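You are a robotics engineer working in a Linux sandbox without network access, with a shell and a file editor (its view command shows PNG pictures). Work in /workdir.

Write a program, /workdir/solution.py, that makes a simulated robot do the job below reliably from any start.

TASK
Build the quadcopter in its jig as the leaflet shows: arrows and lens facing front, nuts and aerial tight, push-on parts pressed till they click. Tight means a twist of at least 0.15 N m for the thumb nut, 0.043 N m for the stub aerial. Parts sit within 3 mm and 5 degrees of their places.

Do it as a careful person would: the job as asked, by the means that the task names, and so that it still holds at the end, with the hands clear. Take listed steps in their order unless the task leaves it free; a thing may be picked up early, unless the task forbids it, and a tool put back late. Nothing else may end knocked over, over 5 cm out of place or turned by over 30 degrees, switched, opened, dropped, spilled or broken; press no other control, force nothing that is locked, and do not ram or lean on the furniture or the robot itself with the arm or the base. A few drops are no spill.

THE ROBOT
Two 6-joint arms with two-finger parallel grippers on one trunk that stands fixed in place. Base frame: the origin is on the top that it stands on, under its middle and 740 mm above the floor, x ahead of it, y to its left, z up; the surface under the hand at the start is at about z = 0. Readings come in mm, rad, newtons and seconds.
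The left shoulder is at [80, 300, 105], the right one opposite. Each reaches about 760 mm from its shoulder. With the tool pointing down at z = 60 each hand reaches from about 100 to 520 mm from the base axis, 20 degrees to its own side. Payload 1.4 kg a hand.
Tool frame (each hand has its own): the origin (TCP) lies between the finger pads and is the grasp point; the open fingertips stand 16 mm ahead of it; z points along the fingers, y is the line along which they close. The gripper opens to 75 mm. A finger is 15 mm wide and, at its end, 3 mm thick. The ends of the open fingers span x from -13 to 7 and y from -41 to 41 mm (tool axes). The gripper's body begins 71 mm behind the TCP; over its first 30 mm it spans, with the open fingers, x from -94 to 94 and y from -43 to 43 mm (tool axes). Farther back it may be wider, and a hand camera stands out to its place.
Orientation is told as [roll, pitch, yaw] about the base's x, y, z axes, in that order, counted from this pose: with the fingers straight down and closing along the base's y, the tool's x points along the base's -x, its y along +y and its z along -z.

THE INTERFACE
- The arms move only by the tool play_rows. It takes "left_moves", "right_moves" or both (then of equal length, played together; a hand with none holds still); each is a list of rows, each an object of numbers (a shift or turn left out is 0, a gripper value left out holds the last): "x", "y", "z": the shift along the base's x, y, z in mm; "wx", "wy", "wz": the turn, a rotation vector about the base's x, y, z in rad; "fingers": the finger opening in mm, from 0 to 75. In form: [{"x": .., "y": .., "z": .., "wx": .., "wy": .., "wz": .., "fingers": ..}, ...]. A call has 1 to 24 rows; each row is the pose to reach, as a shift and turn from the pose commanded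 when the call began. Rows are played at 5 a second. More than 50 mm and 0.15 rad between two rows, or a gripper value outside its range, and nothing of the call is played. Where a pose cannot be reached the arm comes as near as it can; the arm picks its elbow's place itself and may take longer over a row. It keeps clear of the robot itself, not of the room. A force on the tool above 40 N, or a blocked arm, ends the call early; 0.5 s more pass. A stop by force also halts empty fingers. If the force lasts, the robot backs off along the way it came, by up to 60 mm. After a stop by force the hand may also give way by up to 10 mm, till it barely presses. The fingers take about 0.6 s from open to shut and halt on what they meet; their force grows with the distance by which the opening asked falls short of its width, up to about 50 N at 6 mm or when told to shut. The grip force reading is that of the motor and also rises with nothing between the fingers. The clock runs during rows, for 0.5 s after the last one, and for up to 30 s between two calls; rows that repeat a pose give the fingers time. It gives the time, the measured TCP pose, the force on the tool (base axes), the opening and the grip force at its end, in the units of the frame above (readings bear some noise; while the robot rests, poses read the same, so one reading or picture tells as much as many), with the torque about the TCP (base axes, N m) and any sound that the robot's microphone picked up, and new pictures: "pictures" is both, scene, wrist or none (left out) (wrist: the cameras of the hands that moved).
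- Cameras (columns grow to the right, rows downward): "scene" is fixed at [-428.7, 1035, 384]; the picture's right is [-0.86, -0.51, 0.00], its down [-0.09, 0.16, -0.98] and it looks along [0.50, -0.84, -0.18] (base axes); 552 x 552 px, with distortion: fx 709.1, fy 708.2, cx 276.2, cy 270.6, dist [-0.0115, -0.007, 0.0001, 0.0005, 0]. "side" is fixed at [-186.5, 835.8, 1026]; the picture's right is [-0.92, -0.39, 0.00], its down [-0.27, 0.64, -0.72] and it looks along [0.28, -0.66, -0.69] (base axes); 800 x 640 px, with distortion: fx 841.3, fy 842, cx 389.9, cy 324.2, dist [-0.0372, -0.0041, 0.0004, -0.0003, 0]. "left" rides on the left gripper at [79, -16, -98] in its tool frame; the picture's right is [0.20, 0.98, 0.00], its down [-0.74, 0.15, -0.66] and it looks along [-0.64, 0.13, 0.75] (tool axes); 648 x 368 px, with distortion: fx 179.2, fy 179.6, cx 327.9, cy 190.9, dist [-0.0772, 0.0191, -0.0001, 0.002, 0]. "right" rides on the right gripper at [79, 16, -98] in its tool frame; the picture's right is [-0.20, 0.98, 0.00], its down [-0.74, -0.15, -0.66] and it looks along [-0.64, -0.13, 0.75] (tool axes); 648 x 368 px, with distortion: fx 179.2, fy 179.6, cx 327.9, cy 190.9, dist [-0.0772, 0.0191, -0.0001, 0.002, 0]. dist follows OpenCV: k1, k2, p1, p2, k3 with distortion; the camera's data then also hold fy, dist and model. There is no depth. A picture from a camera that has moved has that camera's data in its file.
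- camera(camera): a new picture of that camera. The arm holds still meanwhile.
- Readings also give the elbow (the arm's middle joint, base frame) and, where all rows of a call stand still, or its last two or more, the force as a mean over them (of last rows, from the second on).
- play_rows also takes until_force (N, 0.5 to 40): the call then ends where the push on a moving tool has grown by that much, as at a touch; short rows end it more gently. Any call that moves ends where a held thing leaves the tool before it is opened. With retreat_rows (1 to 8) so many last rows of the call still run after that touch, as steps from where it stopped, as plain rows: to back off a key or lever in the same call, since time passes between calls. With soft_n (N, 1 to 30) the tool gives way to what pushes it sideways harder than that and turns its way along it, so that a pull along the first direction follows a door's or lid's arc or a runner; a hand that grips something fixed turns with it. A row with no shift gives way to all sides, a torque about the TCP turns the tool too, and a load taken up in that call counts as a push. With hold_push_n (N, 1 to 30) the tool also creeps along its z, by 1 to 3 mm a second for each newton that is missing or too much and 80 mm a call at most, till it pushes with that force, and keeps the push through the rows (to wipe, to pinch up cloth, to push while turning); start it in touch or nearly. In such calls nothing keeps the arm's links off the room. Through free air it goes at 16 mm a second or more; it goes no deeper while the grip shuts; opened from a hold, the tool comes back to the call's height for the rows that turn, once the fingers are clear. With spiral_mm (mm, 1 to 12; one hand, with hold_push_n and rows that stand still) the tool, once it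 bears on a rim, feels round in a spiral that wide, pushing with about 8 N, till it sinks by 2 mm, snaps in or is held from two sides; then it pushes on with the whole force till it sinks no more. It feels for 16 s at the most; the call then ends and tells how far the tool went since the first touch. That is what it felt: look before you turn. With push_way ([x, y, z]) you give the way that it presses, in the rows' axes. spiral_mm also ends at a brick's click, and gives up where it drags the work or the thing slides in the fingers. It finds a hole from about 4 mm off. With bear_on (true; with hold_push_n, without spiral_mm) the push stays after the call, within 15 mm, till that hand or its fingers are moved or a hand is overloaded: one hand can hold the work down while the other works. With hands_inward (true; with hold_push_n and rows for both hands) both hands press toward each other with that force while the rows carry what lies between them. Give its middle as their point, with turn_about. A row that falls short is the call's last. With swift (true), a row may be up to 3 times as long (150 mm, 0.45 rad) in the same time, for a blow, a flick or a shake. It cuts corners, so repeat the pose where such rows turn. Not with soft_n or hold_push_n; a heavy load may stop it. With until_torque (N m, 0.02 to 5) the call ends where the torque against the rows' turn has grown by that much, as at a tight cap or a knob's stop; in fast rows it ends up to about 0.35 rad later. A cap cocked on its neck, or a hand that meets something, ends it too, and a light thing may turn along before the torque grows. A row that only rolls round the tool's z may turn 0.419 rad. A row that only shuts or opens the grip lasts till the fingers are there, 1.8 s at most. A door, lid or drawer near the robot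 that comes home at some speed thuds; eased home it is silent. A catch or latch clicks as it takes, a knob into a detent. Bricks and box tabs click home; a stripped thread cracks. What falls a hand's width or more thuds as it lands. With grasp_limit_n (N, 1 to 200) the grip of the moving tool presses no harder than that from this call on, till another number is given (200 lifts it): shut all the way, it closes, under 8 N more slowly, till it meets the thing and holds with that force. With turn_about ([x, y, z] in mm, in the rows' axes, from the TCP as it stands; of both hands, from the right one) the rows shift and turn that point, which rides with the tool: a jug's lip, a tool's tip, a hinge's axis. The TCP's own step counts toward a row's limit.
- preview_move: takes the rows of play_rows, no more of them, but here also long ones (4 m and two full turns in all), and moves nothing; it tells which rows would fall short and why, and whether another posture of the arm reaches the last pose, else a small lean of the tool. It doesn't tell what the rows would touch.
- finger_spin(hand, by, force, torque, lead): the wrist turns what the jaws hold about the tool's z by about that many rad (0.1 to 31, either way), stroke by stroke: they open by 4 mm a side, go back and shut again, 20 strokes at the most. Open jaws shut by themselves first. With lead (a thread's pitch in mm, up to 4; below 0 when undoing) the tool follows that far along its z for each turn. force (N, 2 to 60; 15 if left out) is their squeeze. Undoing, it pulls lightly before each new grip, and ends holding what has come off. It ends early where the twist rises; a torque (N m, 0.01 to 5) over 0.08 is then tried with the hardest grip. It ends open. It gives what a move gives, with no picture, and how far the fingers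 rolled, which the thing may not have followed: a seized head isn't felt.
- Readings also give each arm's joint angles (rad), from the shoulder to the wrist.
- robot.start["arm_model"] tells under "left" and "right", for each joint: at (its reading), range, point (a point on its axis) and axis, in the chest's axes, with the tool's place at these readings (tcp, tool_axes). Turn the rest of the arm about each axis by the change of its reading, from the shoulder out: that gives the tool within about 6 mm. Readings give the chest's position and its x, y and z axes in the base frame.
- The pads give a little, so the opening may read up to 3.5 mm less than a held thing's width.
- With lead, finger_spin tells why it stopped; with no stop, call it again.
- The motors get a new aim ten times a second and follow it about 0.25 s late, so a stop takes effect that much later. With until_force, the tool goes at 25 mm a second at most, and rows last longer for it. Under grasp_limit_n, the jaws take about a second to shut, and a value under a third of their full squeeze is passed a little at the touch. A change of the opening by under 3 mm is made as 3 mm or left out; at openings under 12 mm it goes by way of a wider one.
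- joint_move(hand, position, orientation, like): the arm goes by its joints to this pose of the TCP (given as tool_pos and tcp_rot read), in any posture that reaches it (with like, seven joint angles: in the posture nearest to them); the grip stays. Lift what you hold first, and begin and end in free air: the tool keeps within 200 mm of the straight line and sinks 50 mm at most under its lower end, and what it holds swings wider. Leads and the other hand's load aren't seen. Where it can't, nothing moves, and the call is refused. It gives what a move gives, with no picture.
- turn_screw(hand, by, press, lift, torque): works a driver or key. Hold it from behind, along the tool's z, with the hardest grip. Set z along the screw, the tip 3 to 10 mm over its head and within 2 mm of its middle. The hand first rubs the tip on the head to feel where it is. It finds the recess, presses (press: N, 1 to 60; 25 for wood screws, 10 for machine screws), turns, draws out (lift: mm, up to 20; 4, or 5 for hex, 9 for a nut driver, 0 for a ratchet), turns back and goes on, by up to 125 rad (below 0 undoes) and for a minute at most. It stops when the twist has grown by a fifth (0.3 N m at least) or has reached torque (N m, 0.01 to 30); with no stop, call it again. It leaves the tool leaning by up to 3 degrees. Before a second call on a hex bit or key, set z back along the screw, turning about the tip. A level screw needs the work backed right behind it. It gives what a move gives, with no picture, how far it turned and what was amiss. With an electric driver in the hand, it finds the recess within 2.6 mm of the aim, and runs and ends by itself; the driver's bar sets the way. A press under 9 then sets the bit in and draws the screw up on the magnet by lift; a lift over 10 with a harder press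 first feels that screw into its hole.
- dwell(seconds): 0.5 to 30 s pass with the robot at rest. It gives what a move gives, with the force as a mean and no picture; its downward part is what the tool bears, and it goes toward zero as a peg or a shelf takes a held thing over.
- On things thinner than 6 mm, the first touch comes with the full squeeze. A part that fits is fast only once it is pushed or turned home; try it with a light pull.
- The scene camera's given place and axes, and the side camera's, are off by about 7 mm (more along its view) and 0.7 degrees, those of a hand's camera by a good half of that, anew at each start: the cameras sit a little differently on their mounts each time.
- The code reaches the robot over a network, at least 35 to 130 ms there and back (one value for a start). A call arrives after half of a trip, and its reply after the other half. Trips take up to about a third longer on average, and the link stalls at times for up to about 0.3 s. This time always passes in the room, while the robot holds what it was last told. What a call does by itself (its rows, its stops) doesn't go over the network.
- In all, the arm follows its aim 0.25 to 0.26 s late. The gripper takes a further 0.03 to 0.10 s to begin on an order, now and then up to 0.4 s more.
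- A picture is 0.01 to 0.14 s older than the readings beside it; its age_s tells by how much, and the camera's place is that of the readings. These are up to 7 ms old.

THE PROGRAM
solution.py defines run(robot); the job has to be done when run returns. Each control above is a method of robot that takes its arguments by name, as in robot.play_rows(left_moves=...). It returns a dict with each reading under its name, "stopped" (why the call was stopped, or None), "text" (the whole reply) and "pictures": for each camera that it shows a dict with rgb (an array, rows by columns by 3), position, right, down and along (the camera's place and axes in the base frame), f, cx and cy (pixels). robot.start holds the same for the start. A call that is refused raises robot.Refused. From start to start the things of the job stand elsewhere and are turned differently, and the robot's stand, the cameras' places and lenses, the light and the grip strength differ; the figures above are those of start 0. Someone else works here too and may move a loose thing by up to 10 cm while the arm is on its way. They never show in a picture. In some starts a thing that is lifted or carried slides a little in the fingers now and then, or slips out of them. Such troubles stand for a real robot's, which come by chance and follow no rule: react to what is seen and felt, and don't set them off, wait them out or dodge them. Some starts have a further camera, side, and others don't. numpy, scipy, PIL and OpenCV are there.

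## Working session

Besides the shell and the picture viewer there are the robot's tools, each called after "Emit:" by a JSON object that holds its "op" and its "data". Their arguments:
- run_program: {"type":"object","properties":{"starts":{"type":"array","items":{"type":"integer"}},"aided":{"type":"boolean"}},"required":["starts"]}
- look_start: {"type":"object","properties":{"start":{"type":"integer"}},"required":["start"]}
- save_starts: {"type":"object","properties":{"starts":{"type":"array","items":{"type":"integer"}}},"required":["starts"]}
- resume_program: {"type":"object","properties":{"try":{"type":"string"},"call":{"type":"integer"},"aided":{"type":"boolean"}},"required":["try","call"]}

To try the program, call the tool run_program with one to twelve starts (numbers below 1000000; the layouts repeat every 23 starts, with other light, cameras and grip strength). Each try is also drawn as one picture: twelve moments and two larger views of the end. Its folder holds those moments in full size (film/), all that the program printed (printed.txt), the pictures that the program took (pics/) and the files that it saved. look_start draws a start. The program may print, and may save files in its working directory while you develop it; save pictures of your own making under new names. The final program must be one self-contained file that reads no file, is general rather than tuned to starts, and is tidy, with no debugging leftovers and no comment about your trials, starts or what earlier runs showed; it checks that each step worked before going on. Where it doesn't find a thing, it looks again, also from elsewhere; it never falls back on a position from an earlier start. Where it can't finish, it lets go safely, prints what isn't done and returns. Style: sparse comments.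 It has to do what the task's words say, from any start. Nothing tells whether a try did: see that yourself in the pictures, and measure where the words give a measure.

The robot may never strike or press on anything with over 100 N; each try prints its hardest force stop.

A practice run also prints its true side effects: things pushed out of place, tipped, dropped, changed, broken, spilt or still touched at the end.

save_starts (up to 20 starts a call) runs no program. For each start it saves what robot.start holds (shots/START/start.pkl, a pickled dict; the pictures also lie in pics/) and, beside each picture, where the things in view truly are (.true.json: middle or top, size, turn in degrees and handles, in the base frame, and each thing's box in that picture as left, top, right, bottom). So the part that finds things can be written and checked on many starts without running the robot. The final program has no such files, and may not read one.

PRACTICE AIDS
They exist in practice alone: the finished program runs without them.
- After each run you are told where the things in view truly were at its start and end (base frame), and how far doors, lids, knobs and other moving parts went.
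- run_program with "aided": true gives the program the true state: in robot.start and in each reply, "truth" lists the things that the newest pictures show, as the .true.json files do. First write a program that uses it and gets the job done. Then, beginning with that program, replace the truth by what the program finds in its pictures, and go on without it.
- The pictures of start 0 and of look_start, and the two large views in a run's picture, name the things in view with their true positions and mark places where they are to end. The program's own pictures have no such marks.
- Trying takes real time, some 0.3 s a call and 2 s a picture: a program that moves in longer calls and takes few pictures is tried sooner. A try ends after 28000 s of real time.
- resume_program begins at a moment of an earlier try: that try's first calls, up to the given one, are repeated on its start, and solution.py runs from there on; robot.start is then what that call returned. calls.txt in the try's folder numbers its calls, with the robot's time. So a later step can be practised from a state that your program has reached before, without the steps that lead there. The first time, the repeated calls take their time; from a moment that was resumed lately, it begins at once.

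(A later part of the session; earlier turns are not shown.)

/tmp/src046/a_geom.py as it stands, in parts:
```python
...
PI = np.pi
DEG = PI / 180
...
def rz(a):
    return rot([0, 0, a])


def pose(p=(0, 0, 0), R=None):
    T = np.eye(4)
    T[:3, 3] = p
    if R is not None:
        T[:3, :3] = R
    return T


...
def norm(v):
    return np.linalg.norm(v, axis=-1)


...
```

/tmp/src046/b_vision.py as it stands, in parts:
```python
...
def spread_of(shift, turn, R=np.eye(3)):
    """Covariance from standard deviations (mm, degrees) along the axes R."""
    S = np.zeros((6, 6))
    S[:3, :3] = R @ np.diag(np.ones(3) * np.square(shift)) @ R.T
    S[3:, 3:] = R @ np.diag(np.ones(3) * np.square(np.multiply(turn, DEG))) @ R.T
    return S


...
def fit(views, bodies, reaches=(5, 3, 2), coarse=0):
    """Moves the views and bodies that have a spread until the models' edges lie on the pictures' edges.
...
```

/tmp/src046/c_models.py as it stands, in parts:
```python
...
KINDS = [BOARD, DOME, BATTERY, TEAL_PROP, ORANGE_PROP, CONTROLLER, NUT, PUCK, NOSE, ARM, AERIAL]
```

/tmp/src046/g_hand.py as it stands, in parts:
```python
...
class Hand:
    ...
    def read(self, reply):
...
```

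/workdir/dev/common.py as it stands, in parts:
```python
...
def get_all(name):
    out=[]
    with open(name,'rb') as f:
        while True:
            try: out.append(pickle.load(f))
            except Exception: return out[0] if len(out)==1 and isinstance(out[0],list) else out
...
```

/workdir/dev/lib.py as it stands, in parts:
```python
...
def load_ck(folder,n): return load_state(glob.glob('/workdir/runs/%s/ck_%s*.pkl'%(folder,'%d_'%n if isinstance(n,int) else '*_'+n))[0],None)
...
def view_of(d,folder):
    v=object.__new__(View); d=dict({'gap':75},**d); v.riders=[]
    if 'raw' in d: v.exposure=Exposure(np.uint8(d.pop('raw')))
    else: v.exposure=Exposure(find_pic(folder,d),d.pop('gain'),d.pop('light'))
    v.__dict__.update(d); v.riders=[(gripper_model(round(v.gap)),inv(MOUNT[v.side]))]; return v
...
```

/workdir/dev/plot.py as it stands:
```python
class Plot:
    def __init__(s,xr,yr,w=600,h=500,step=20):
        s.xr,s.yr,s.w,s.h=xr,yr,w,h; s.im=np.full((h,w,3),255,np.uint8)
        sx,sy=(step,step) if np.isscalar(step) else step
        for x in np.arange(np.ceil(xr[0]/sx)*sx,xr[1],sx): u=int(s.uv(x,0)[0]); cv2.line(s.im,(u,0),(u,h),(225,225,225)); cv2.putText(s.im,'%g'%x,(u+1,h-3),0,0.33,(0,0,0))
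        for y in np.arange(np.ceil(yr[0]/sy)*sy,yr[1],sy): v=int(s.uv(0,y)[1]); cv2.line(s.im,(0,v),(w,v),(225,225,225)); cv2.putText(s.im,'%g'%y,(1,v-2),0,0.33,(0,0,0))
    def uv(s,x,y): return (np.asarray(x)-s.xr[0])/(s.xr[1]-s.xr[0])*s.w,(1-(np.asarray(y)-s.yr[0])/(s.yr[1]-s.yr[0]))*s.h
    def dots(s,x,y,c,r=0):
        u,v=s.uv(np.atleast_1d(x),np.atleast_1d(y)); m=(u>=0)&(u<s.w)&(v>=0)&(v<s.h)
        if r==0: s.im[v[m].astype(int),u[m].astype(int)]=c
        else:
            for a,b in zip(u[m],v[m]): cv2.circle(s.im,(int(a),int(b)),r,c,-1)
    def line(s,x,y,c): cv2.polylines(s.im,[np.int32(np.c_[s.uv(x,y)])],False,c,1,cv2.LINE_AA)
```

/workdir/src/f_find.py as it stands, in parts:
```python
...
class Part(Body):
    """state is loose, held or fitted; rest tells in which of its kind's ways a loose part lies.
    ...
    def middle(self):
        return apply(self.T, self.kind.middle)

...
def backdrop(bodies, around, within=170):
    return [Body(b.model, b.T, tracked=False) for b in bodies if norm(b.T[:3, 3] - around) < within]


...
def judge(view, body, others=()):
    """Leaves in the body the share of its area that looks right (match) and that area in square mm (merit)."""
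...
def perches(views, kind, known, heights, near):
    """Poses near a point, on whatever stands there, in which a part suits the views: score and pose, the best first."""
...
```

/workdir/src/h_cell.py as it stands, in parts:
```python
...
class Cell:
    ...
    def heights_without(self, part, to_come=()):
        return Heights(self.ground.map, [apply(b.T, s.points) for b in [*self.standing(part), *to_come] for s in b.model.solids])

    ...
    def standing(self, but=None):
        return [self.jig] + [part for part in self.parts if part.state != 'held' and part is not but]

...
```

```bash
cd /workdir && nproc && cat > /tmp/t7.py <<'EOF'
exec(open('dev/lib.py').read())
K={k.name:k for k in KINDS}
def cases():
    out=[]
    for s in (0,3,9,13,17,20):
        folder='046_start%d'%s
        for i,d in enumerate(get_all('runs/%s/perch.pkl'%folder)): out.append((folder,i,d))
    return out
def setup(folder,d):
    cell=load_ck(folder,'s0'); cell.parts=[Part(K[n],T) for n,T in d['known']]
    views=[]
    for v in d['views']:
        v=dict(v); bits=v.pop('free_bits'); V=view_of(v,folder); V.free=np.unpackbits(bits)[:V.size[0]*V.size[1]].reshape(V.size[1],V.size[0])>0; views.append(V)
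    return cell,views
def true_of(d,cell):
    kind=K[d['kind']]; out={}
    for L in d['truth']:
        for t in L or []:
            if kind.name in t['name'] and all(norm(p.middle()[:2]-t['centre'][:2])>16 for p in cell.parts if p.kind is kind): out[t['name']]=(t['centre'],t.get('yaw'),t.get('tilt'))
    return list(out.values())
if __name__=='__main__':
    for n,(folder,i,d) in enumerate(cases()):
        cell=types.SimpleNamespace(parts=[Part(K[n_],T) for n_,T in d['known']])
        print(n,folder,i,d['kind'],'t %.0f'%d['t'],d['point'].round(),len(d['views']),true_of(d,cell))
EOF
python /tmp/t7.py
```

```text
2
0 046_start0 0 battery t 318 [322.   9.  13.] 5 [([338.0, 6.0, 21.0], -110.0, 0)]
1 046_start0 1 stub aerial t 495 [384.  -6.  20.] 5 [([385.0, -20.0, 47.0], 144.0, 92)]
2 046_start0 2 thumb nut t 630 [406. -16.  12.] 5 [([414.0, -15.0, 18.0], -3.0, 0)]
3 046_start0 3 thumb nut t 714 [363.  -9.  12.] 5 [([364.0, -10.0, 20.0], -28.0, 90)]
4 046_start0 4 motor arm t 842 [242. 313.   7.] 4 [([396.0, 188.0, 14.0], 98.0, 0)]
5 046_start0 5 motor arm t 982 [389. 165.   7.] 5 [([396.0, 188.0, 14.0], 98.0, 0)]
6 046_start0 6 motor arm t 1107 [356.  10.   7.] 5 [([396.0, 188.0, 14.0], 98.0, 0)]
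7 046_start0 7 power board t 1193 [ 382. -162.    3.] 5 [([388.0, -162.0, 41.0], -134.0, 34)]
8 046_start0 8 positioning puck t 1288 [ 438. -156.   20.] 5 [([437.0, -249.0, 12.0], -19.0, 81)]
9 046_start3 0 motor arm t 386 [151. 400.   7.] 3 [([171.0, 277.0, 14.0], -91.0, 0)]
10 046_start3 1 positioning puck t 477 [ 253. -178.   20.] 5 [([267.0, -92.0, 12.0], 113.0, 81)]
11 046_start3 2 positioning puck t 744 [ 390. -193.   20.] 5 [([392.0, -181.0, 11.0], -174.0, 80)]
12 046_start3 3 motor arm t 916 [144. 139.   7.] 5 [([167.0, 113.0, 25.0], -92.0, 17)]
13 046_start3 4 motor arm t 1116 [317. -80.   7.] 5 [([325.0, 187.0, 14.0], 60.0, 0)]
14 046_start3 5 teal propeller t 1293 [267.  -8.   7.] 5 []
15 046_start9 0 power board t 295 [242. 265.   3.] 5 [([255.0, 257.0, 27.0], -120.0, 26)]
16 046_start9 1 dome cover t 424 [402.  26.  20.] 5 [([414.0, 23.0, 53.0], 97.0, 16)]
17 046_start9 2 nose camera t 541 [403.  83.  12.] 5 [([396.0, 52.0, 44.0], 4.0, 90)]
18 046_start9 3 thumb nut t 673 [309. 236.  12.] 5 [([314.0, 234.0, 15.0], -31.0, 0)]
19 046_start9 4 stub aerial t 775 [338. 105.  20.] 5 [([306.0, 106.0, 15.0], 106.0, 92)]
20 046_start9 5 flight controller t 918 [ 394. -145.    4.] 5 [([396.0, -123.0, 7.0], 125.0, 172)]
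21 046_start9 6 orange propeller t 1000 [356.   3.   7.] 5 []
22 046_start9 7 motor arm t 1136 [134.  13.   7.] 5 [([310.0, 246.0, 14.0], -84.0, 0)]
23 046_start13 0 power board t 265 [ 257. -332.    3.] 4 [([259.0, -337.0, 26.0], 5.0, 24)]
24 046_start13 1 nose camera t 348 [327.  -3.  12.] 5 [([336.0, -4.0, 20.0], 169.0, 0)]
25 046_start13 2 stub aerial t 433 [282. 145.  20.] 5 [([235.0, 184.0, 7.0], 125.0, 92)]
26 046_start13 3 battery t 566 [407.  15.  13.] 5 [([420.0, 15.0, 21.0], -54.0, 0)]
27 046_start13 4 thumb nut t 685 [290.   4.  12.] 5 [([297.0, 1.0, 40.0], -54.0, 0)]
28 046_start13 5 dome cover t 777 [209.  -1.  20.] 5 [([282.0, 39.0, 21.0], 100.0, 168)]
29 046_start13 6 motor arm t 913 [224. 106.   7.] 5 [([268.0, 98.0, 19.0], 23.0, 10)]
30 046_start13 7 motor arm t 1074 [136.   7.   7.] 5 [([150.0, 63.0, 14.0], -120.0, 0)]
31 046_start13 8 orange propeller t 1209 [329.   6.   7.] 5 []
32 046_start17 0 stub aerial t 290 [287. -52.  20.] 5 [([292.0, -48.0, 29.0], 103.0, 0)]
33 046_start17 1 motor arm t 428 [ 429. -146.    7.] 5 [([495.0, -121.0, 25.0], 72.0, 93)]
34 046_start17 2 flight controller t 622 [ 375. -147.    4.] 5 []
35 046_start17 3 thumb nut t 710 [300. -92.  12.] 5 []
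36 046_start17 4 thumb nut t 827 [380. -85.  30.] 5 []
37 046_start17 5 power board t 1048 [ 458. -159.    3.] 5 []
38 046_start17 6 motor arm t 1178 [380.  84.   7.] 5 []
39 046_start20 0 thumb nut t 267 [327. -17.  12.] 5 [([332.0, -20.0, 18.0], 6.0, 0)]
40 046_start20 1 stub aerial t 464 [242.  96.  20.] 5 [([239.0, 125.0, 7.0], 60.0, 92)]
41 046_start20 2 motor arm t 611 [184. 113.   7.] 5 [([356.0, 87.0, 14.0], 170.0, 0)]
42 046_start20 3 motor arm t 739 [ 359. -139.    7.] 5 [([356.0, 87.0, 14.0], 170.0, 0)]
43 046_start20 4 stub aerial t 864 [310. -10.  20.] 5 [([333.0, -16.0, 34.0], 90.0, 92)]
44 046_start20 5 flight controller t 1015 [435.  -6.   4.] 5 [([439.0, -10.0, 13.0], 109.0, 0)]
45 046_start20 6 motor arm t 1110 [266. -39.   7.] 5 [([356.0, 87.0, 14.0], 170.0, 0)]
46 046_start20 7 power board t 1207 [263. 102.   3.] 5 [([269.0, 123.0, 26.0], 176.0, 24)]
47 046_start20 8 teal propeller t 1294 [ 200. -134.    7.] 5 []
```

```bash
cd /workdir && for s in 0 3 9 13 17 20; do echo "--- $s"; grep '^\(DROP\|truth\|found\|RESULT\)' runs/046_start$s/log.txt | cut -c1-260 | awk '/^DROP/{printf "\n%s | ",$0; next}{printf "%s | ",$0}' | sed 's/  */ /g' | cut -c1-420; echo; done
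```

```text
--- 0

DROP dome cover on jig [295. -21. 76.] t 228 | truth [([248.0, 1.0, 20.0], 152.0, 180)] cpu 1 | found [240. 1. 20.] rest 1 perched False [ 0. 0. -1.] t 231 | RESULT no grasp | 
DROP battery on jig [324. 9. 59.] t 281 | truth [([338.0, 6.0, 21.0], -110.0, 0)] cpu 28 | found [330. 7. 22.] rest 0 perched True [0.01 0.01 1. ] t 318 | found [ 205. -107. 13.] rest 0 perched False [-0. 0. 1.] t 380 | RESULT flat after 1 | 
DROP teal propeller on positioning puck [ 417. -236. 58.] t 405 | truth [([472.0, -350.0, 9.0], -137.0, 0)] cpu 1 | found [ 433. -266. 7.] rest 1 perched False [-0.01 0.99 -0.14] t 409 | RESULT no grasp | 
DROP stub aerial on jig [377. -21. 67.] t 437 | truth [([385.0, -20.0, 47.0], 144.0, 92)] cpu 58 | found [377. -20. 47.] rest 1 perched True [ 1. -0.04 -0.04] t 495 | found [206. 85. 20.] rest 0 perched False [ 0. -0. 1.] t 564 | RESULT flat after 1 | 
DROP thumb nut on jig [407. -16. 46.] t 598 | truth [([342.0, 157.0, 10.0], -91.0, 0), ([414.0, -15.0, 18.0], -3.0, 0), ([295.0, 269.0, 10.0], -129.0, 0), ([238.0, 267.0, 10.0], -121.0, 0)] cpu 22 | found [405. -14. 22.] rest 1 perched True [-0.63 -0.47 -0.62] t 630 | RESULT no grasp | 
DROP thumb nut on jig [365. -8. 67.] t 682 | truth [([342.0, 157.0, 10.0], -91.0, 0), ([414.0, -15.0, 18.0], -3.0, 0), ([295.0, 269.0, 10.0], -129.0, 0), ([364.0, -10.0, 20.0], -28.0, 90)] cpu 21 | found [357. -10. 19.] rest 2 perched True [ 0.89 -0.01 -0.45] t 714 | RESULT no grasp | 
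DROP nose camera on jig [299. -64. 68.] t 762 | truth [([246.0, -73.0, 11.0], -3.0, 90)] cpu 2 | found [237. -74. 12.] rest 0 perched False [-0. 0. 1.] t 765 | RESULT flat after 0 | 
DROP motor arm on thumb nut [285. 270. 40.] t 794 | truth [([304.0, 113.0, 14.0], -177.0, 0), ([281.0, 285.0, 33.0], -59.0, 0), ([453.0, 48.0, 14.0], 169.0, 0), ([396.0, 188.0, 14.0], 98.0, 0)] cpu 46 | found [282. 270. 26.] rest 0 perched True [-0.01 -0.01 1. ] t 842 | found [145. -35. 7.] rest 0 perched False [-0. 0. 1.] t 893 | RESULT flat after 1 | 
DROP motor arm on motor arm [385. 210. 64.] t 918 | truth [([377.0, 171.0, 6.0], 158.0, 158), ([144.0, -17.0, 14.0], -61.0, 0), ([453.0, 48.0, 14.0], 169.0, 0), ([396.0, 188.0, 14.0], 98.0, 0)] cpu 62 | found [352. 176. 15.] rest 5 perched True [ 0.18 0.34 -0.92] t 982 | RESULT no grasp | 
DROP motor arm on thumb nut [412. -22. 77.] t 1036 | truth [([377.0, 171.0, 6.0], 158.0, 158), ([400.0, 35.0, 10.0], 0.0, 93), ([453.0, 48.0, 14.0], 170.0, 0), ([396.0, 188.0, 14.0], 98.0, 0)] cpu 69 | found [410. 28. 12.] rest 2 perched True [ 0.06 -0.99 -0.13] t 1107 | RESULT no grasp | 
DROP power board on jig [ 381. -162. 60.] t 1156 | truth [([388.0, -162.0, 41.0], -134.0, 34)] cpu 23 | found [ 380. -156. 32.] rest 2 perched True [ 0.47 0.29 -0.84] t 1193 | RESULT no grasp | 
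DROP positioning puck on jig [ 437. -162. 96.] t 1246 | truth [([437.0, -249.0, 12.0], -19.0, 81)] cpu 21 | found [ 428. -247. 13.] rest 1 perched True [ 0.98 -0.04 0.18] t 1288 | 

--- 3

DROP dome cover on jig [328. -40. 79.] t 226 | truth [([338.0, -124.0, 20.0], -8.0, 180)] cpu 2 | found [ 327. -121. 20.] rest 1 perched False [ 0. 0. -1.] t 230 | RESULT no grasp | 
DROP battery on thumb nut [257. 365. 60.] t 272 | truth [([279.0, 406.0, 15.0], 172.0, 90)] cpu 1 | found [270. 411. 15.] rest 2 perched False [-1. -0. -0.] t 275 | RESULT no grasp | 
DROP nose camera on motor arm [398. 161. 54.] t 307 | truth [([416.0, 187.0, 14.0], -15.0, 90)] cpu 1 | found [408. 190. 11.] rest 3 perched False [-1. 0. -0.] t 310 | RESULT no grasp | 
DROP positioning puck on power board [ 246. -166. 54.] t 431 | truth [([267.0, -92.0, 12.0], 113.0, 81)] cpu 32 | found [257. -90. 20.] rest 1 perched True [ 0.71 -0.02 0.7 ] t 477 | found [257. -90. 20.] rest 1 perched True [0.62 0.34 0.7 ] t 528 | found [ 258. -111. 12.] rest 1 perched False [0.99 0. 0.17] t 540 | RESULT flat after 2 | 
DROP stub aerial on nose camera [408. 203. 53.] t 572 | truth [([393.0, 220.0, 7.0], 90.0, 92)] cpu 2 | found [384. 223. 7.] rest 1 perched False [ 1. 0. -0.03] t 575 | RESULT flat after 0 | 
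DROP thumb nut on motor arm [165. 248. 55.] t 602 | truth [([226.0, 240.0, 10.0], -116.0, 0), ([328.0, 377.0, 10.0], 3.0, 0), ([273.0, 369.0, 10.0], -50.0, 61), ([221.0, 335.0, 10.0], 162.0, 61)] cpu 2 | found [211. 341. 12.] rest 2 perched False [ 0.85 -0. 0.52] t 624 | found [289. 216. 12.] rest 0 perched False [0. 0. 1.] t 665 | RESULT flat after 1 | 
DROP positioning puck on teal propeller [ 388. -186. 45.] t 700 | truth [([392.0, -181.0, 11.0], -174.0, 80)] cpu 28 | found [ 383. -183. 11.] rest 1 perched True [ 0.98 -0.01 0.21] t 744 | found [170. 84. 20.] rest 0 perched False [0. 0. 1.] t 808 | RESULT flat after 1 | 
DROP motor arm on positioning puck [170. 89. 56.] t 839 | truth [([87.0, 46.0, 14.0], -100.0, 0), ([127.0, 346.0, 14.0], -103.0, 0), ([171.0, 277.0, 14.0], -91.0, 0), ([167.0, 113.0, 25.0], -92.0, 17)] cpu 84 | found [157. 97. 26.] rest 0 perched True [0.24 0.18 0.95] t 916 | found [326. 205. 7.] rest 0 perched False [-0. -0. 1.] t 984 | RESULT flat after 1 | 
DROP motor arm on dome cover [ 333. -128. 67.] t 1020 | truth [([378.0, -138.0, 16.0], -89.0, 2), ([127.0, 346.0, 14.0], -103.0, 0), ([171.0, 277.0, 14.0], -91.0, 0), ([325.0, 187.0, 14.0], 60.0, 0)] cpu 109 | found [ 369. -154. 8.] rest 0 perched True [-0.04 0.01 1. ] t 1116 | found [158. -11. 7.] rest 0 perched False [-0. -0. 1.] t 1180 | RESULT flat after 1 | 
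DROP teal propeller on jig [269. -7. 70.] t 1257 | truth [([57.0, -137.0, 9.0], -94.0, 0)] cpu 25 | found [263. -36. 16.] rest 1 perched True [-0.04 0.99 -0.11] t 1293 | RESULT no grasp | 

--- 9

DROP power board on motor arm [244. 265. 46.] t 250 | truth [([255.0, 257.0, 27.0], -120.0, 26)] cpu 34 | found [248. 260. 22.] rest 0 perched True [-0.44 0. 0.9 ] t 295 | found [193. 48. 3.] rest 0 perched False [ 0. -0. 1.] t 358 | RESULT flat after 1 | 
DROP dome cover on jig [404. 23. 85.] t 385 | truth [([414.0, 23.0, 53.0], 97.0, 16)] cpu 21 | found [408. 25. 52.] rest 0 perched True [-0.08 -0.25 0.97] t 424 | found [110. -71. 20.] rest 0 perched False [-0. 0. 1.] t 476 | RESULT flat after 1 | 
DROP nose camera on jig [405. 84. 84.] t 502 | truth [([396.0, 52.0, 44.0], 4.0, 90)] cpu 35 | found [388. 55. 45.] rest 2 perched True [-0.24 0.97 -0.02] t 541 | RESULT no grasp | 
DROP thumb nut on motor arm [311. 235. 40.] t 636 | truth [([271.0, 404.0, 10.0], 94.0, 0), ([314.0, 234.0, 15.0], -31.0, 0), ([267.0, 318.0, 10.0], -55.0, 0), ([407.0, 427.0, 10.0], -77.0, 0)] cpu 22 | found [309. 236. 21.] rest 1 perched True [ 0.16 0.06 -0.98] t 673 | RESULT no grasp | 
DROP stub aerial on jig [337. 104. 89.] t 736 | truth [([306.0, 106.0, 15.0], 106.0, 92)] cpu 38 | found [301. 108. 16.] rest 1 perched True [ 1. 0.01 -0.04] t 775 | found [114. 15. 20.] rest 0 perched False [-0. 0. 1.] t 847 | RESULT flat after 1 | 
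DROP flight controller on orange propeller [ 393. -145. 46.] t 878 | truth [([396.0, -123.0, 7.0], 125.0, 172)] cpu 27 | found [ 389. -122. 6.] rest 1 perched True [-0.13 -0.01 -0.99] t 918 | RESULT no grasp | 
DROP orange propeller on jig [354. 5. 79.] t 967 | truth [] cpu 23 | found [357. -7. 16.] rest 3 perched True [ 0.38 0.05 -0.92] t 1000 | RESULT no grasp | 
DROP motor arm on power board [192. 34. 41.] t 1057 | truth [([191.0, -21.0, 10.0], -8.0, 93), ([239.0, 231.0, 14.0], 98.0, 0), ([659.0, 396.0, 14.0], -55.0, 0), ([310.0, 246.0, 14.0], -84.0, 0)] cpu 148 | found [202. -28. 11.] rest 2 perched False [ 0.05 -1. -0.05] t 1252 | RESULT no grasp | 
DROP motor arm on jig [435. 36. 74.] t 1295 | 

--- 13

DROP power board on positioning puck [ 259. -332. 47.] t 232 | truth [([259.0, -337.0, 26.0], 5.0, 24)] cpu 21 | found [ 256. -334. 17.] rest 1 perched True [-0.4 -0.01 -0.92] t 265 | RESULT no grasp | 
DROP nose camera on jig [329. -3. 50.] t 310 | truth [([336.0, -4.0, 20.0], 169.0, 0)] cpu 27 | found [326. -3. 23.] rest 2 perched True [0.17 0.84 0.51] t 348 | RESULT no grasp | 
DROP stub aerial on motor arm [281. 146. 68.] t 398 | truth [([235.0, 184.0, 7.0], 125.0, 92)] cpu 25 | found [226. 188. 8.] rest 1 perched True [ 1. 0.02 -0.04] t 433 | found [ 231. -179. 20.] rest 0 perched False [0. 0. 1.] t 488 | RESULT flat after 1 | 
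DROP battery on jig [407. 16. 51.] t 530 | truth [([420.0, 15.0, 21.0], -54.0, 0)] cpu 23 | found [411. 19. 22.] rest 0 perched True [0.01 0. 1. ] t 566 | found [206. 1. 13.] rest 0 perched False [0. 0. 1.] t 623 | RESULT flat after 1 | 
DROP thumb nut on jig [290. 5. 65.] t 652 | truth [([297.0, 1.0, 40.0], -54.0, 0), ([274.0, 365.0, 10.0], -92.0, 0), ([243.0, 213.0, 10.0], -58.0, 0), ([362.0, 363.0, 10.0], -84.0, 0)] cpu 21 | found [288. 5. 45.] rest 1 perched True [ 0.19 0.09 -0.98] t 685 | RESULT no grasp | 
DROP dome cover on battery [211. -1. 65.] t 738 | truth [([282.0, 39.0, 21.0], 100.0, 168)] cpu 28 | found [273. 42. 22.] rest 1 perched True [ 0.19 -0.07 -0.98] t 777 | RESULT no grasp | 
DROP motor arm on motor arm [280. 139. 58.] t 838 | truth [([603.0, 293.0, 14.0], 54.0, 0), ([276.0, 121.0, 14.0], 49.0, 0), ([268.0, 98.0, 19.0], 23.0, 10), ([461.0, 88.0, 14.0], -76.0, 0)] cpu 70 | found [275. 110. 11.] rest 0 perched True [-0.1 0.16 0.98] t 913 | found [133. 49. 7.] rest 0 perched False [-0. 0. 1.] t 988 | RESULT flat after 1 | 
DROP motor arm on battery [203. 8. 56.] t 1014 | truth [([603.0, 293.0, 14.0], 54.0, 0), ([193.0, 5.0, 40.0], 3.0, 0), ([150.0, 63.0, 14.0], -120.0, 0), ([461.0, 88.0, 14.0], -76.0, 0)] cpu 60 | found [202. 10. 34.] rest 0 perched True [-0.01 -0. 1. ] t 1074 | found [ 314. -217. 7.] rest 0 perched False [-0. -0. 1.] t 1133 | RESULT flat after 1 | 
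DROP orange propeller on jig [328. 6. 75.] t 1171 | truth [] cpu 25 | found [352. 30. 9.] rest 2 perched True [-0.13 0.79 -0.6 ] t 1209 | RESULT no grasp | 
DROP motor arm on positioning puck [ 274. -332. 71.] t 1253 | 

--- 17

DROP stub aerial on jig [288. -53. 49.] t 223 | truth [([292.0, -48.0, 29.0], 103.0, 0)] cpu 73 | found [287. -53. 29.] rest 0 perched True [ 0. -0. 1.] t 290 | found [ 242. -180. 20.] rest 0 perched False [0. 0. 1.] t 347 | RESULT flat after 1 | 
DROP motor arm on jig [468. -99. 70.] t 370 | truth [([124.0, -42.0, 14.0], -61.0, 0), ([404.0, 135.0, 14.0], 127.0, 0), ([495.0, -121.0, 25.0], 72.0, 93), ([231.0, 30.0, 14.0], 27.0, 0)] cpu 47 | found [ 489. -108. 19.] rest 1 perched True [-0.34 0.94 -0.02] t 428 | RESULT no grasp | 
DROP thumb nut on thumb nut [379. 215. 50.] t 480 | truth [([372.0, 217.0, 10.0], -117.0, 0), ([419.0, 243.0, 10.0], 100.0, 180), ([273.0, 272.0, 10.0], 47.0, 0), ([248.0, 326.0, 10.0], -106.0, 0)] cpu 0 | found [418. 239. 12.] rest 2 perched False [0.85 0. 0.52] t 484 | found [194. 84. 12.] rest 2 perched False [0.85 0. 0.52] t 538 | RESULT flat after 1 | 
DROP flight controller on jig [ 381. -150. 63.] t 580 | truth [] cpu 27 | found [ 392. -220. 6.] rest 1 perched True [-0.01 -0.06 -1. ] t 622 | RESULT no grasp | 
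DROP thumb nut on jig [301. -91. 65.] t 678 | truth [] cpu 65 | found [ 227. -164. 12.] rest 2 perched False [ 0.85 -0. 0.52] t 915 | found [207. -96. 12.] rest 2 perched False [0.85 0. 0.52] t 951 | RESULT flat after 1 | 
DROP orange propeller on jig [372. 5. 40.] t 980 | truth [] cpu 1 | found [370. 43. 7.] rest 1 perched False [ 0.01 0.99 -0.14] t 984 | RESULT no grasp | 
DROP power board on jig [ 457. -160. 68.] t 1006 | truth [] cpu 30 | found [ 419. -181. 24.] rest 0 perched True [0.01 0.3 0.95] t 1048 | found [ 277. -276. 3.] rest 0 perched False [ 0. -0. 1.] t 1102 | RESULT flat after 1 | 
DROP motor arm on orange propeller [369. 42. 51.] t 1136 | truth [] cpu 37 | found [367. 39. 18.] rest 0 perched True [-0.36 -0.05 0.93] t 1178 | found [134. -97. 7.] rest 0 perched False [0. 0. 1.] t 1245 | RESULT flat after 1 | 
DROP dome cover on motor arm [242. 54. 72.] t 1274 | 

--- 20

DROP thumb nut on jig [326. -18. 37.] t 235 | truth [([332.0, -20.0, 18.0], 6.0, 0), ([278.0, 311.0, 10.0], -3.0, 0), ([250.0, 144.0, 10.0], -76.0, 0), ([316.0, 238.0, 10.0], 149.0, 0)] cpu 24 | found [326. -18. 24.] rest 1 perched True [-0.49 -0.51 -0.71] t 267 | RESULT no grasp | 
DROP battery on motor arm [320. 86. 62.] t 327 | truth [([334.0, 60.0, 28.0], -45.0, 90)] cpu 4 | found [329. 63. 28.] rest 3 perched False [-0. 1. 0.] t 363 | found [ 325. -288. 28.] rest 3 perched False [-0. 1. 0.] t 397 | RESULT flat after 1 | 
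DROP stub aerial on nose camera [242. 95. 61.] t 424 | truth [([239.0, 125.0, 7.0], 60.0, 92)] cpu 29 | found [234. 126. 10.] rest 1 perched True [ 1. 0.03 -0.02] t 464 | found [181. 85. 7.] rest 1 perched False [ 1. 0. -0.03] t 526 | RESULT flat after 1 | 
DROP motor arm on nose camera [251. 94. 54.] t 565 | truth [([236.0, -70.0, 14.0], -79.0, 0), ([237.0, 94.0, 38.0], -26.0, 0), ([141.0, 218.0, 14.0], -111.0, 0), ([356.0, 87.0, 14.0], 170.0, 0)] cpu 55 | found [248. 88. 33.] rest 0 perched True [-0.02 -0.01 1. ] t 611 | found [219. 26. 7.] rest 0 perched False [-0. -0. 1.] t 669 | RESULT flat after 1 | 
DROP motor arm on jig [ 327. -129. 74.] t 697 | truth [([357.0, -134.0, 40.0], -162.0, 25), ([204.0, 26.0, 14.0], -1.0, 0), ([141.0, 218.0, 14.0], -111.0, 0), ([356.0, 87.0, 14.0], 170.0, 0)] cpu 31 | found [ 340. -138. 27.] rest 0 perched True [-0.36 0.23 0.9 ] t 739 | found [ 205. -133. 7.] rest 0 perched False [-0. -0. 1.] t 792 | RESULT flat after 1 | 
DROP stub aerial on thumb nut [331. -23. 78.] t 826 | truth [([333.0, -16.0, 34.0], 90.0, 92)] cpu 34 | found [328. -14. 36.] rest 1 perched True [ 1. -0. -0.01] t 864 | found [226. -59. 20.] rest 0 perched False [-0. -0. 1.] t 949 | RESULT flat after 1 | 
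DROP flight controller on jig [433. -6. 53.] t 978 | truth [([439.0, -10.0, 13.0], 109.0, 0)] cpu 29 | found [435. -7. 13.] rest 1 perched True [ 0.01 -0. -1. ] t 1015 | RESULT no grasp | 
DROP motor arm on jig [297. -53. 64.] t 1070 | truth [([218.0, -151.0, 14.0], 119.0, 0), ([204.0, 26.0, 14.0], -1.0, 0), ([266.0, -94.0, 14.0], 113.0, 93), ([356.0, 87.0, 14.0], 170.0, 0)] cpu 30 | found [261. -72. 15.] rest 2 perched True [-0.05 -0.99 -0.1 ] t 1110 | RESULT no grasp | 
DROP power board on nose camera [264. 100. 46.] t 1166 | truth [([269.0, 123.0, 26.0], 176.0, 24)] cpu 31 | found [264. 120. 18.] rest 1 perched True [-0. 0.41 -0.91] t 1207 | RESULT no grasp | 
DROP teal propeller on motor arm [ 204. -133. 45.] t 1254 | truth [([398.0, -258.0, 9.0], 93.0, 0)] cpu 26 | found [ 201. -134. 13.] rest 0 perched True [0.01 0.03 1. ] t 1294 | 
```

```bash
cd /workdir && cat > /tmp/t8.py <<'EOF'
exec(open('/tmp/t7.py').read().split("if __name__")[0])
TRUE={0:0,1:92,2:0,3:90,5:158,6:93,7:34,8:81,10:81,11:80,12:17,15:26,16:16,17:90,18:0,20:172,23:24,24:0,27:0,28:168,33:93,39:0,44:0,45:93,46:24,14:-1,21:-1,31:-1,34:-1,37:-1,47:-1}
C=cases()
def nearest_rest(kind,T):
    turns=kind.fold or 72
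    return max(((T@pose(R=rz(2*PI*k/turns)))[2,:3]@kind.rests[r][2,:3],r) for k in range(turns) for r in range(len(kind.rests)))[1]
for n in map(int,sys.argv[1:]):
    folder,i,d=C[n]; cell,views=setup(folder,d); kind=K[d['kind']]; near=d['point']
    known=backdrop(cell.standing(),near,330); t=time.time()
    F=perches(views,kind,known,cell.heights_without(None),near)
    print('case',n,kind.name,'true tilt',TRUE.get(n),'%.0fs'%(time.time()-t))
    cnt=collections.Counter()
    for score,T in F:
        r=nearest_rest(kind,T); cnt[r]+=1
        if cnt[r]>2 or score<0.4*F[0][0]: continue
        part,free=Part(kind,T),[copy.copy(v) for v in views]
        for v in free: v.spread=spread_of(0.6,0.15)
        part.spread=spread_of(3,7); fit(free,[part,*known],(4,2.5,1.5)); ms=[];me=[]
        for v in free: judge(v,part,known); ms.append(part.match); me.append(part.merit)
        print('  rest',r,'score %.3f sup %.2f ext %d match %.2f merit %.0f'%(score,part.support,part.extent,np.mean(ms),np.mean(me)),part.middle().round(),'tilt %.0f'%(np.arccos(part.T[2,2])/DEG))
EOF
(python /tmp/t8.py 2 3 7 10 15 17 18 20 > /tmp/o1.txt 2>&1 &  python /tmp/t8.py 23 24 27 39 44 46 28 14 > /tmp/o2.txt 2>&1; wait); cat /tmp/o1.txt /tmp/o2.txt
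```

```text
case 2 thumb nut true tilt 0 18s
  rest 1 score 0.749 sup 0.37 ext 644 match 0.63 merit 243 [407. -14.  21.] tilt 157
  rest 1 score 0.745 sup 0.52 ext 495 match 0.61 merit 292 [406. -15.  22.] tilt 138
  rest 2 score 0.630 sup 0.46 ext 487 match 0.60 merit 270 [407. -14.  22.] tilt 53
  rest 2 score 0.629 sup 0.47 ext 476 match 0.60 merit 272 [407. -14.  22.] tilt 51
  rest 0 score 0.625 sup 0.64 ext 567 match 0.63 merit 353 [405. -14.  21.] tilt 11
  rest 0 score 0.621 sup 0.63 ext 562 match 0.63 merit 347 [405. -15.  21.] tilt 12
case 3 thumb nut true tilt 90 16s
  rest 2 score 0.537 sup 0.33 ext 535 match 0.51 merit 190 [357. -10.  19.] tilt 117
  rest 2 score 0.527 sup 0.30 ext 597 match 0.50 merit 180 [356. -11.  22.] tilt 111
  rest 1 score 0.517 sup 0.28 ext 600 match 0.46 merit 160 [356. -11.  15.] tilt 155
  rest 1 score 0.512 sup 0.29 ext 622 match 0.47 merit 164 [356. -10.  17.] tilt 156
  rest 0 score 0.383 sup 0.37 ext 567 match 0.49 merit 194 [356. -10.  16.] tilt 30
  rest 0 score 0.378 sup 0.32 ext 559 match 0.46 merit 167 [357. -10.  18.] tilt 32
case 7 power board true tilt 34 17s
  rest 2 score 0.682 sup 0.74 ext 1582 match 0.61 merit 4035 [ 380. -156.   31.] tilt 147
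  rest 2 score 0.678 sup 0.74 ext 1583 match 0.61 merit 4053 [ 380. -156.   31.] tilt 147
  rest 0 score 0.666 sup 0.42 ext 4333 match 0.61 merit 2729 [ 381. -158.   35.] tilt 34
  rest 0 score 0.665 sup 0.63 ext 4298 match 0.65 merit 3750 [ 381. -158.   35.] tilt 34
  rest 1 score 0.653 sup 0.37 ext 1942 match 0.54 merit 2600 [ 381. -154.   22.] tilt 153
  rest 1 score 0.651 sup 0.41 ext 2005 match 0.58 merit 2715 [ 378. -155.   33.] tilt 148
case 10 positioning puck true tilt 81 16s
  rest 0 score 0.519 sup 0.35 ext 512 match 0.50 merit 310 [257. -90.  18.] tilt 37
  rest 0 score 0.518 sup 0.34 ext 469 match 0.50 merit 306 [257. -90.  19.] tilt 37
  rest 1 score 0.516 sup 0.36 ext 460 match 0.55 merit 342 [257. -90.  20.] tilt 45
  rest 1 score 0.512 sup 0.29 ext 463 match 0.57 merit 312 [259. -91.  17.] tilt 54
  rest 3 score 0.434 sup 0.36 ext 524 match 0.50 merit 324 [258. -90.  15.] tilt 111
case 15 power board true tilt 26 15s
  rest 0 score 0.676 sup 0.59 ext 4887 match 0.61 merit 3794 [248. 260.  22.] tilt 26
  rest 0 score 0.672 sup 0.59 ext 4888 match 0.61 merit 3793 [248. 260.  22.] tilt 26
  rest 2 score 0.658 sup 0.67 ext 2051 match 0.57 merit 3952 [246. 262.  18.] tilt 154
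  rest 2 score 0.653 sup 0.67 ext 2051 match 0.57 merit 3955 [246. 262.  18.] tilt 154
  rest 1 score 0.645 sup 0.67 ext 2050 match 0.57 merit 3959 [247. 261.  18.] tilt 154
  rest 1 score 0.644 sup 0.67 ext 2050 match 0.57 merit 3944 [247. 261.  18.] tilt 154
case 17 nose camera true tilt 90 16s
  rest 2 score 0.399 sup 0.72 ext 510 match 0.64 merit 498 [388.  55.  45.] tilt 90
  rest 2 score 0.399 sup 0.61 ext 509 match 0.64 merit 439 [388.  55.  45.] tilt 89
  rest 5 score 0.387 sup 0.05 ext 391 match 0.74 merit 231 [514.  72.  27.] tilt 49
  rest 5 score 0.385 sup 0.36 ext 529 match 0.48 merit 253 [385.  54.  46.] tilt 41
  rest 3 score 0.382 sup 0.04 ext 398 match 0.62 merit 206 [515.  77.  27.] tilt 76
  rest 4 score 0.370 sup 0.40 ext 507 match 0.50 merit 280 [387.  54.  46.] tilt 141
  rest 0 score 0.368 sup 0.56 ext 526 match 0.56 merit 359 [385.  55.  45.] tilt 17
  rest 0 score 0.366 sup 0.39 ext 568 match 0.46 merit 247 [385.  55.  47.] tilt 30
  rest 1 score 0.365 sup 0.04 ext 400 match 0.71 merit 229 [511.  69.  29.] tilt 129
  rest 6 score 0.361 sup 0.06 ext 319 match 0.73 merit 215 [512.  72.  27.] tilt 108
  rest 4 score 0.360 sup 0.05 ext 400 match 0.69 merit 214 [511.  49.  28.] tilt 137
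  rest 1 score 0.360 sup 0.35 ext 491 match 0.48 merit 248 [385.  54.  47.] tilt 57
  rest 6 score 0.351 sup 0.66 ext 417 match 0.60 merit 411 [387.  54.  43.] tilt 93
case 18 thumb nut true tilt 0 17s
  rest 1 score 0.625 sup 0.50 ext 508 match 0.57 merit 272 [308. 236.  21.] tilt 132
  rest 1 score 0.619 sup 0.44 ext 585 match 0.57 merit 255 [308. 236.  21.] tilt 140
  rest 2 score 0.524 sup 0.46 ext 578 match 0.55 merit 249 [309. 236.  21.] tilt 65
  rest 2 score 0.522 sup 0.48 ext 572 match 0.55 merit 254 [309. 236.  21.] tilt 65
  rest 0 score 0.502 sup 0.63 ext 631 match 0.56 merit 320 [307. 235.  20.] tilt 12
  rest 0 score 0.500 sup 0.66 ext 630 match 0.57 merit 334 [307. 236.  20.] tilt 10
case 20 flight controller true tilt 172 19s
  rest 1 score 0.508 sup 0.81 ext 782 match 0.62 merit 843 [ 389. -122.    6.] tilt 173
  rest 1 score 0.507 sup 0.81 ext 793 match 0.62 merit 838 [ 389. -122.    7.] tilt 172
  rest 0 score 0.434 sup 0.46 ext 1391 match 0.49 merit 455 [ 389. -122.    6.] tilt 7
  rest 0 score 0.433 sup 0.47 ext 1397 match 0.50 merit 466 [ 389. -122.    6.] tilt 7
  rest 4 score 0.396 sup 0.39 ext 709 match 0.48 merit 401 [ 387. -124.   12.] tilt 131
  rest 2 score 0.390 sup 0.39 ext 708 match 0.47 merit 386 [ 387. -124.   13.] tilt 128
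  rest 4 score 0.387 sup 0.43 ext 713 match 0.51 merit 451 [ 387. -122.   13.] tilt 136
  rest 5 score 0.376 sup 0.34 ext 718 match 0.47 merit 361 [ 387. -124.   13.] tilt 129
  rest 3 score 0.374 sup 0.38 ext 679 match 0.46 merit 356 [ 386. -124.   14.] tilt 125
  rest 2 score 0.366 sup 0.24 ext 683 match 0.43 merit 268 [ 386. -125.   15.] tilt 125
  rest 5 score 0.365 sup 0.41 ext 646 match 0.54 merit 433 [ 387. -121.   12.] tilt 138
  rest 3 score 0.359 sup 0.29 ext 796 match 0.44 merit 292 [ 386. -124.   14.] tilt 121
case 23 power board true tilt 24 16s
  rest 2 score 0.702 sup 0.65 ext 1449 match 0.54 merit 3664 [ 257. -334.   17.] tilt 156
  rest 1 score 0.700 sup 0.65 ext 1449 match 0.54 merit 3661 [ 256. -334.   17.] tilt 156
  rest 2 score 0.697 sup 0.65 ext 1449 match 0.54 merit 3662 [ 257. -334.   17.] tilt 156
  rest 1 score 0.687 sup 0.65 ext 1450 match 0.54 merit 3662 [ 256. -334.   17.] tilt 156
  rest 0 score 0.669 sup 0.59 ext 3567 match 0.58 merit 3699 [ 254. -334.   21.] tilt 24
  rest 0 score 0.666 sup 0.59 ext 3567 match 0.58 merit 3699 [ 254. -334.   21.] tilt 24
case 24 nose camera true tilt 0 21s
  rest 2 score 0.450 sup 0.43 ext 553 match 0.69 merit 418 [326.  -2.  21.] tilt 70
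  rest 2 score 0.449 sup 0.44 ext 419 match 0.67 merit 407 [325.  -3.  23.] tilt 61
  rest 4 score 0.443 sup 0.53 ext 303 match 0.65 merit 450 [326.  -3.  25.] tilt 136
  rest 4 score 0.440 sup 0.53 ext 310 match 0.66 merit 455 [327.  -3.  25.] tilt 138
  rest 5 score 0.434 sup 0.39 ext 451 match 0.67 merit 382 [323.  -3.  26.] tilt 36
  rest 0 score 0.432 sup 0.58 ext 416 match 0.68 merit 498 [324.  -3.  23.] tilt 35
  rest 0 score 0.432 sup 0.55 ext 410 match 0.68 merit 480 [324.  -3.  24.] tilt 36
  rest 5 score 0.431 sup 0.37 ext 460 match 0.66 merit 367 [323.  -3.  26.] tilt 39
  rest 1 score 0.410 sup 0.59 ext 310 match 0.66 merit 496 [326.  -3.  23.] tilt 46
  rest 1 score 0.409 sup 0.47 ext 540 match 0.69 merit 451 [324.  -2.  25.] tilt 121
  rest 6 score 0.395 sup 0.15 ext 360 match 0.65 merit 240 [324.  -7.  25.] tilt 106
  rest 6 score 0.395 sup 0.23 ext 432 match 0.68 merit 292 [322.  -6.  24.] tilt 75
  rest 3 score 0.327 sup 0.21 ext 352 match 0.57 merit 238 [322. -11.  25.] tilt 118
  rest 3 score 0.310 sup 0.18 ext 338 match 0.55 merit 220 [322. -12.  27.] tilt 107
case 27 thumb nut true tilt 0 20s
  rest 1 score 0.506 sup 0.40 ext 701 match 0.45 merit 186 [289.   5.  44.] tilt 155
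  rest 1 score 0.503 sup 0.41 ext 690 match 0.44 merit 181 [289.   5.  44.] tilt 147
  rest 2 score 0.464 sup 0.38 ext 595 match 0.45 merit 167 [289.   6.  43.] tilt 111
  rest 2 score 0.448 sup 0.35 ext 573 match 0.43 merit 148 [289.   6.  43.] tilt 104
  rest 0 score 0.421 sup 0.78 ext 632 match 0.49 merit 317 [288.   6.  43.] tilt 4
  rest 0 score 0.421 sup 0.78 ext 630 match 0.49 merit 314 [289.   5.  43.] tilt 7
case 39 thumb nut true tilt 0 15s
  rest 1 score 0.631 sup 0.56 ext 475 match 0.52 merit 268 [326. -18.  23.] tilt 129
  rest 1 score 0.628 sup 0.58 ext 486 match 0.52 merit 270 [326. -18.  23.] tilt 137
  rest 0 score 0.526 sup 0.74 ext 577 match 0.57 merit 353 [326. -18.  22.] tilt 9
  rest 0 score 0.526 sup 0.74 ext 576 match 0.57 merit 353 [326. -18.  22.] tilt 9
  rest 2 score 0.517 sup 0.54 ext 516 match 0.52 merit 259 [328. -17.  23.] tilt 56
  rest 2 score 0.512 sup 0.66 ext 582 match 0.56 merit 322 [327. -16.  22.] tilt 14
case 44 flight controller true tilt 0 17s
  rest 0 score 0.515 sup 0.91 ext 1391 match 0.53 merit 764 [435.  -6.  13.] tilt 1
  rest 1 score 0.508 sup 0.91 ext 747 match 0.56 merit 814 [435.  -6.  13.] tilt 179
  rest 0 score 0.505 sup 0.91 ext 1391 match 0.53 merit 765 [434.  -6.  13.] tilt 0
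  rest 1 score 0.497 sup 0.90 ext 749 match 0.56 merit 812 [435.  -6.  13.] tilt 180
  rest 3 score 0.404 sup 0.50 ext 1386 match 0.47 merit 446 [435.  -7.  14.] tilt 32
  rest 5 score 0.338 sup 0.30 ext 1316 match 0.39 merit 278 [434.  -6.  17.] tilt 41
  rest 4 score 0.332 sup 0.27 ext 1307 match 0.40 merit 268 [433.  -6.  17.] tilt 43
  rest 4 score 0.328 sup 0.16 ext 718 match 0.36 merit 166 [431.  -5.  24.] tilt 113
case 46 power board true tilt 24 17s
  rest 1 score 0.660 sup 0.79 ext 1774 match 0.53 merit 4200 [264. 120.  18.] tilt 156
  rest 1 score 0.659 sup 0.79 ext 1774 match 0.53 merit 4200 [264. 120.  18.] tilt 156
  rest 2 score 0.656 sup 0.79 ext 1774 match 0.53 merit 4202 [263. 120.  18.] tilt 156
  rest 2 score 0.650 sup 0.79 ext 1774 match 0.53 merit 4201 [263. 120.  18.] tilt 156
  rest 0 score 0.633 sup 0.66 ext 4661 match 0.57 merit 3922 [264. 121.  21.] tilt 24
  rest 0 score 0.630 sup 0.66 ext 4661 match 0.57 merit 3921 [264. 121.  21.] tilt 24
case 28 dome cover true tilt 168 15s
  rest 1 score 0.199 sup 0.62 ext 819 match 0.08 merit 292 [273.  42.  22.] tilt 168
  rest 1 score 0.199 sup 0.62 ext 811 match 0.08 merit 293 [273.  42.  22.] tilt 168
  rest 0 score 0.188 sup 0.46 ext 584 match 0.11 merit 272 [271.  44.  34.] tilt 18
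  rest 2 score 0.187 sup 0.24 ext 634 match 0.16 merit 230 [275.  38.  29.] tilt 86
  rest 2 score 0.185 sup 0.24 ext 628 match 0.17 merit 231 [276.  37.  29.] tilt 85
  rest 0 score 0.183 sup 0.37 ext 581 match 0.09 merit 237 [271.  43.  34.] tilt 27
case 14 teal propeller true tilt -1 16s
  rest 1 score 0.239 sup 0.62 ext 1012 match 0.33 merit 197 [263. -36.  16.] tilt 96
  rest 1 score 0.233 sup 0.62 ext 1012 match 0.33 merit 196 [263. -36.  16.] tilt 96
  rest 2 score 0.143 sup 0.32 ext 960 match 0.18 merit 88 [263. -37.  18.] tilt 124
  rest 0 score 0.111 sup 0.20 ext 894 match 0.13 merit 55 [264. -34.  20.] tilt 49
  rest 0 score 0.102 sup 0.32 ext 810 match 0.14 merit 74 [263. -37.  15.] tilt 47
```

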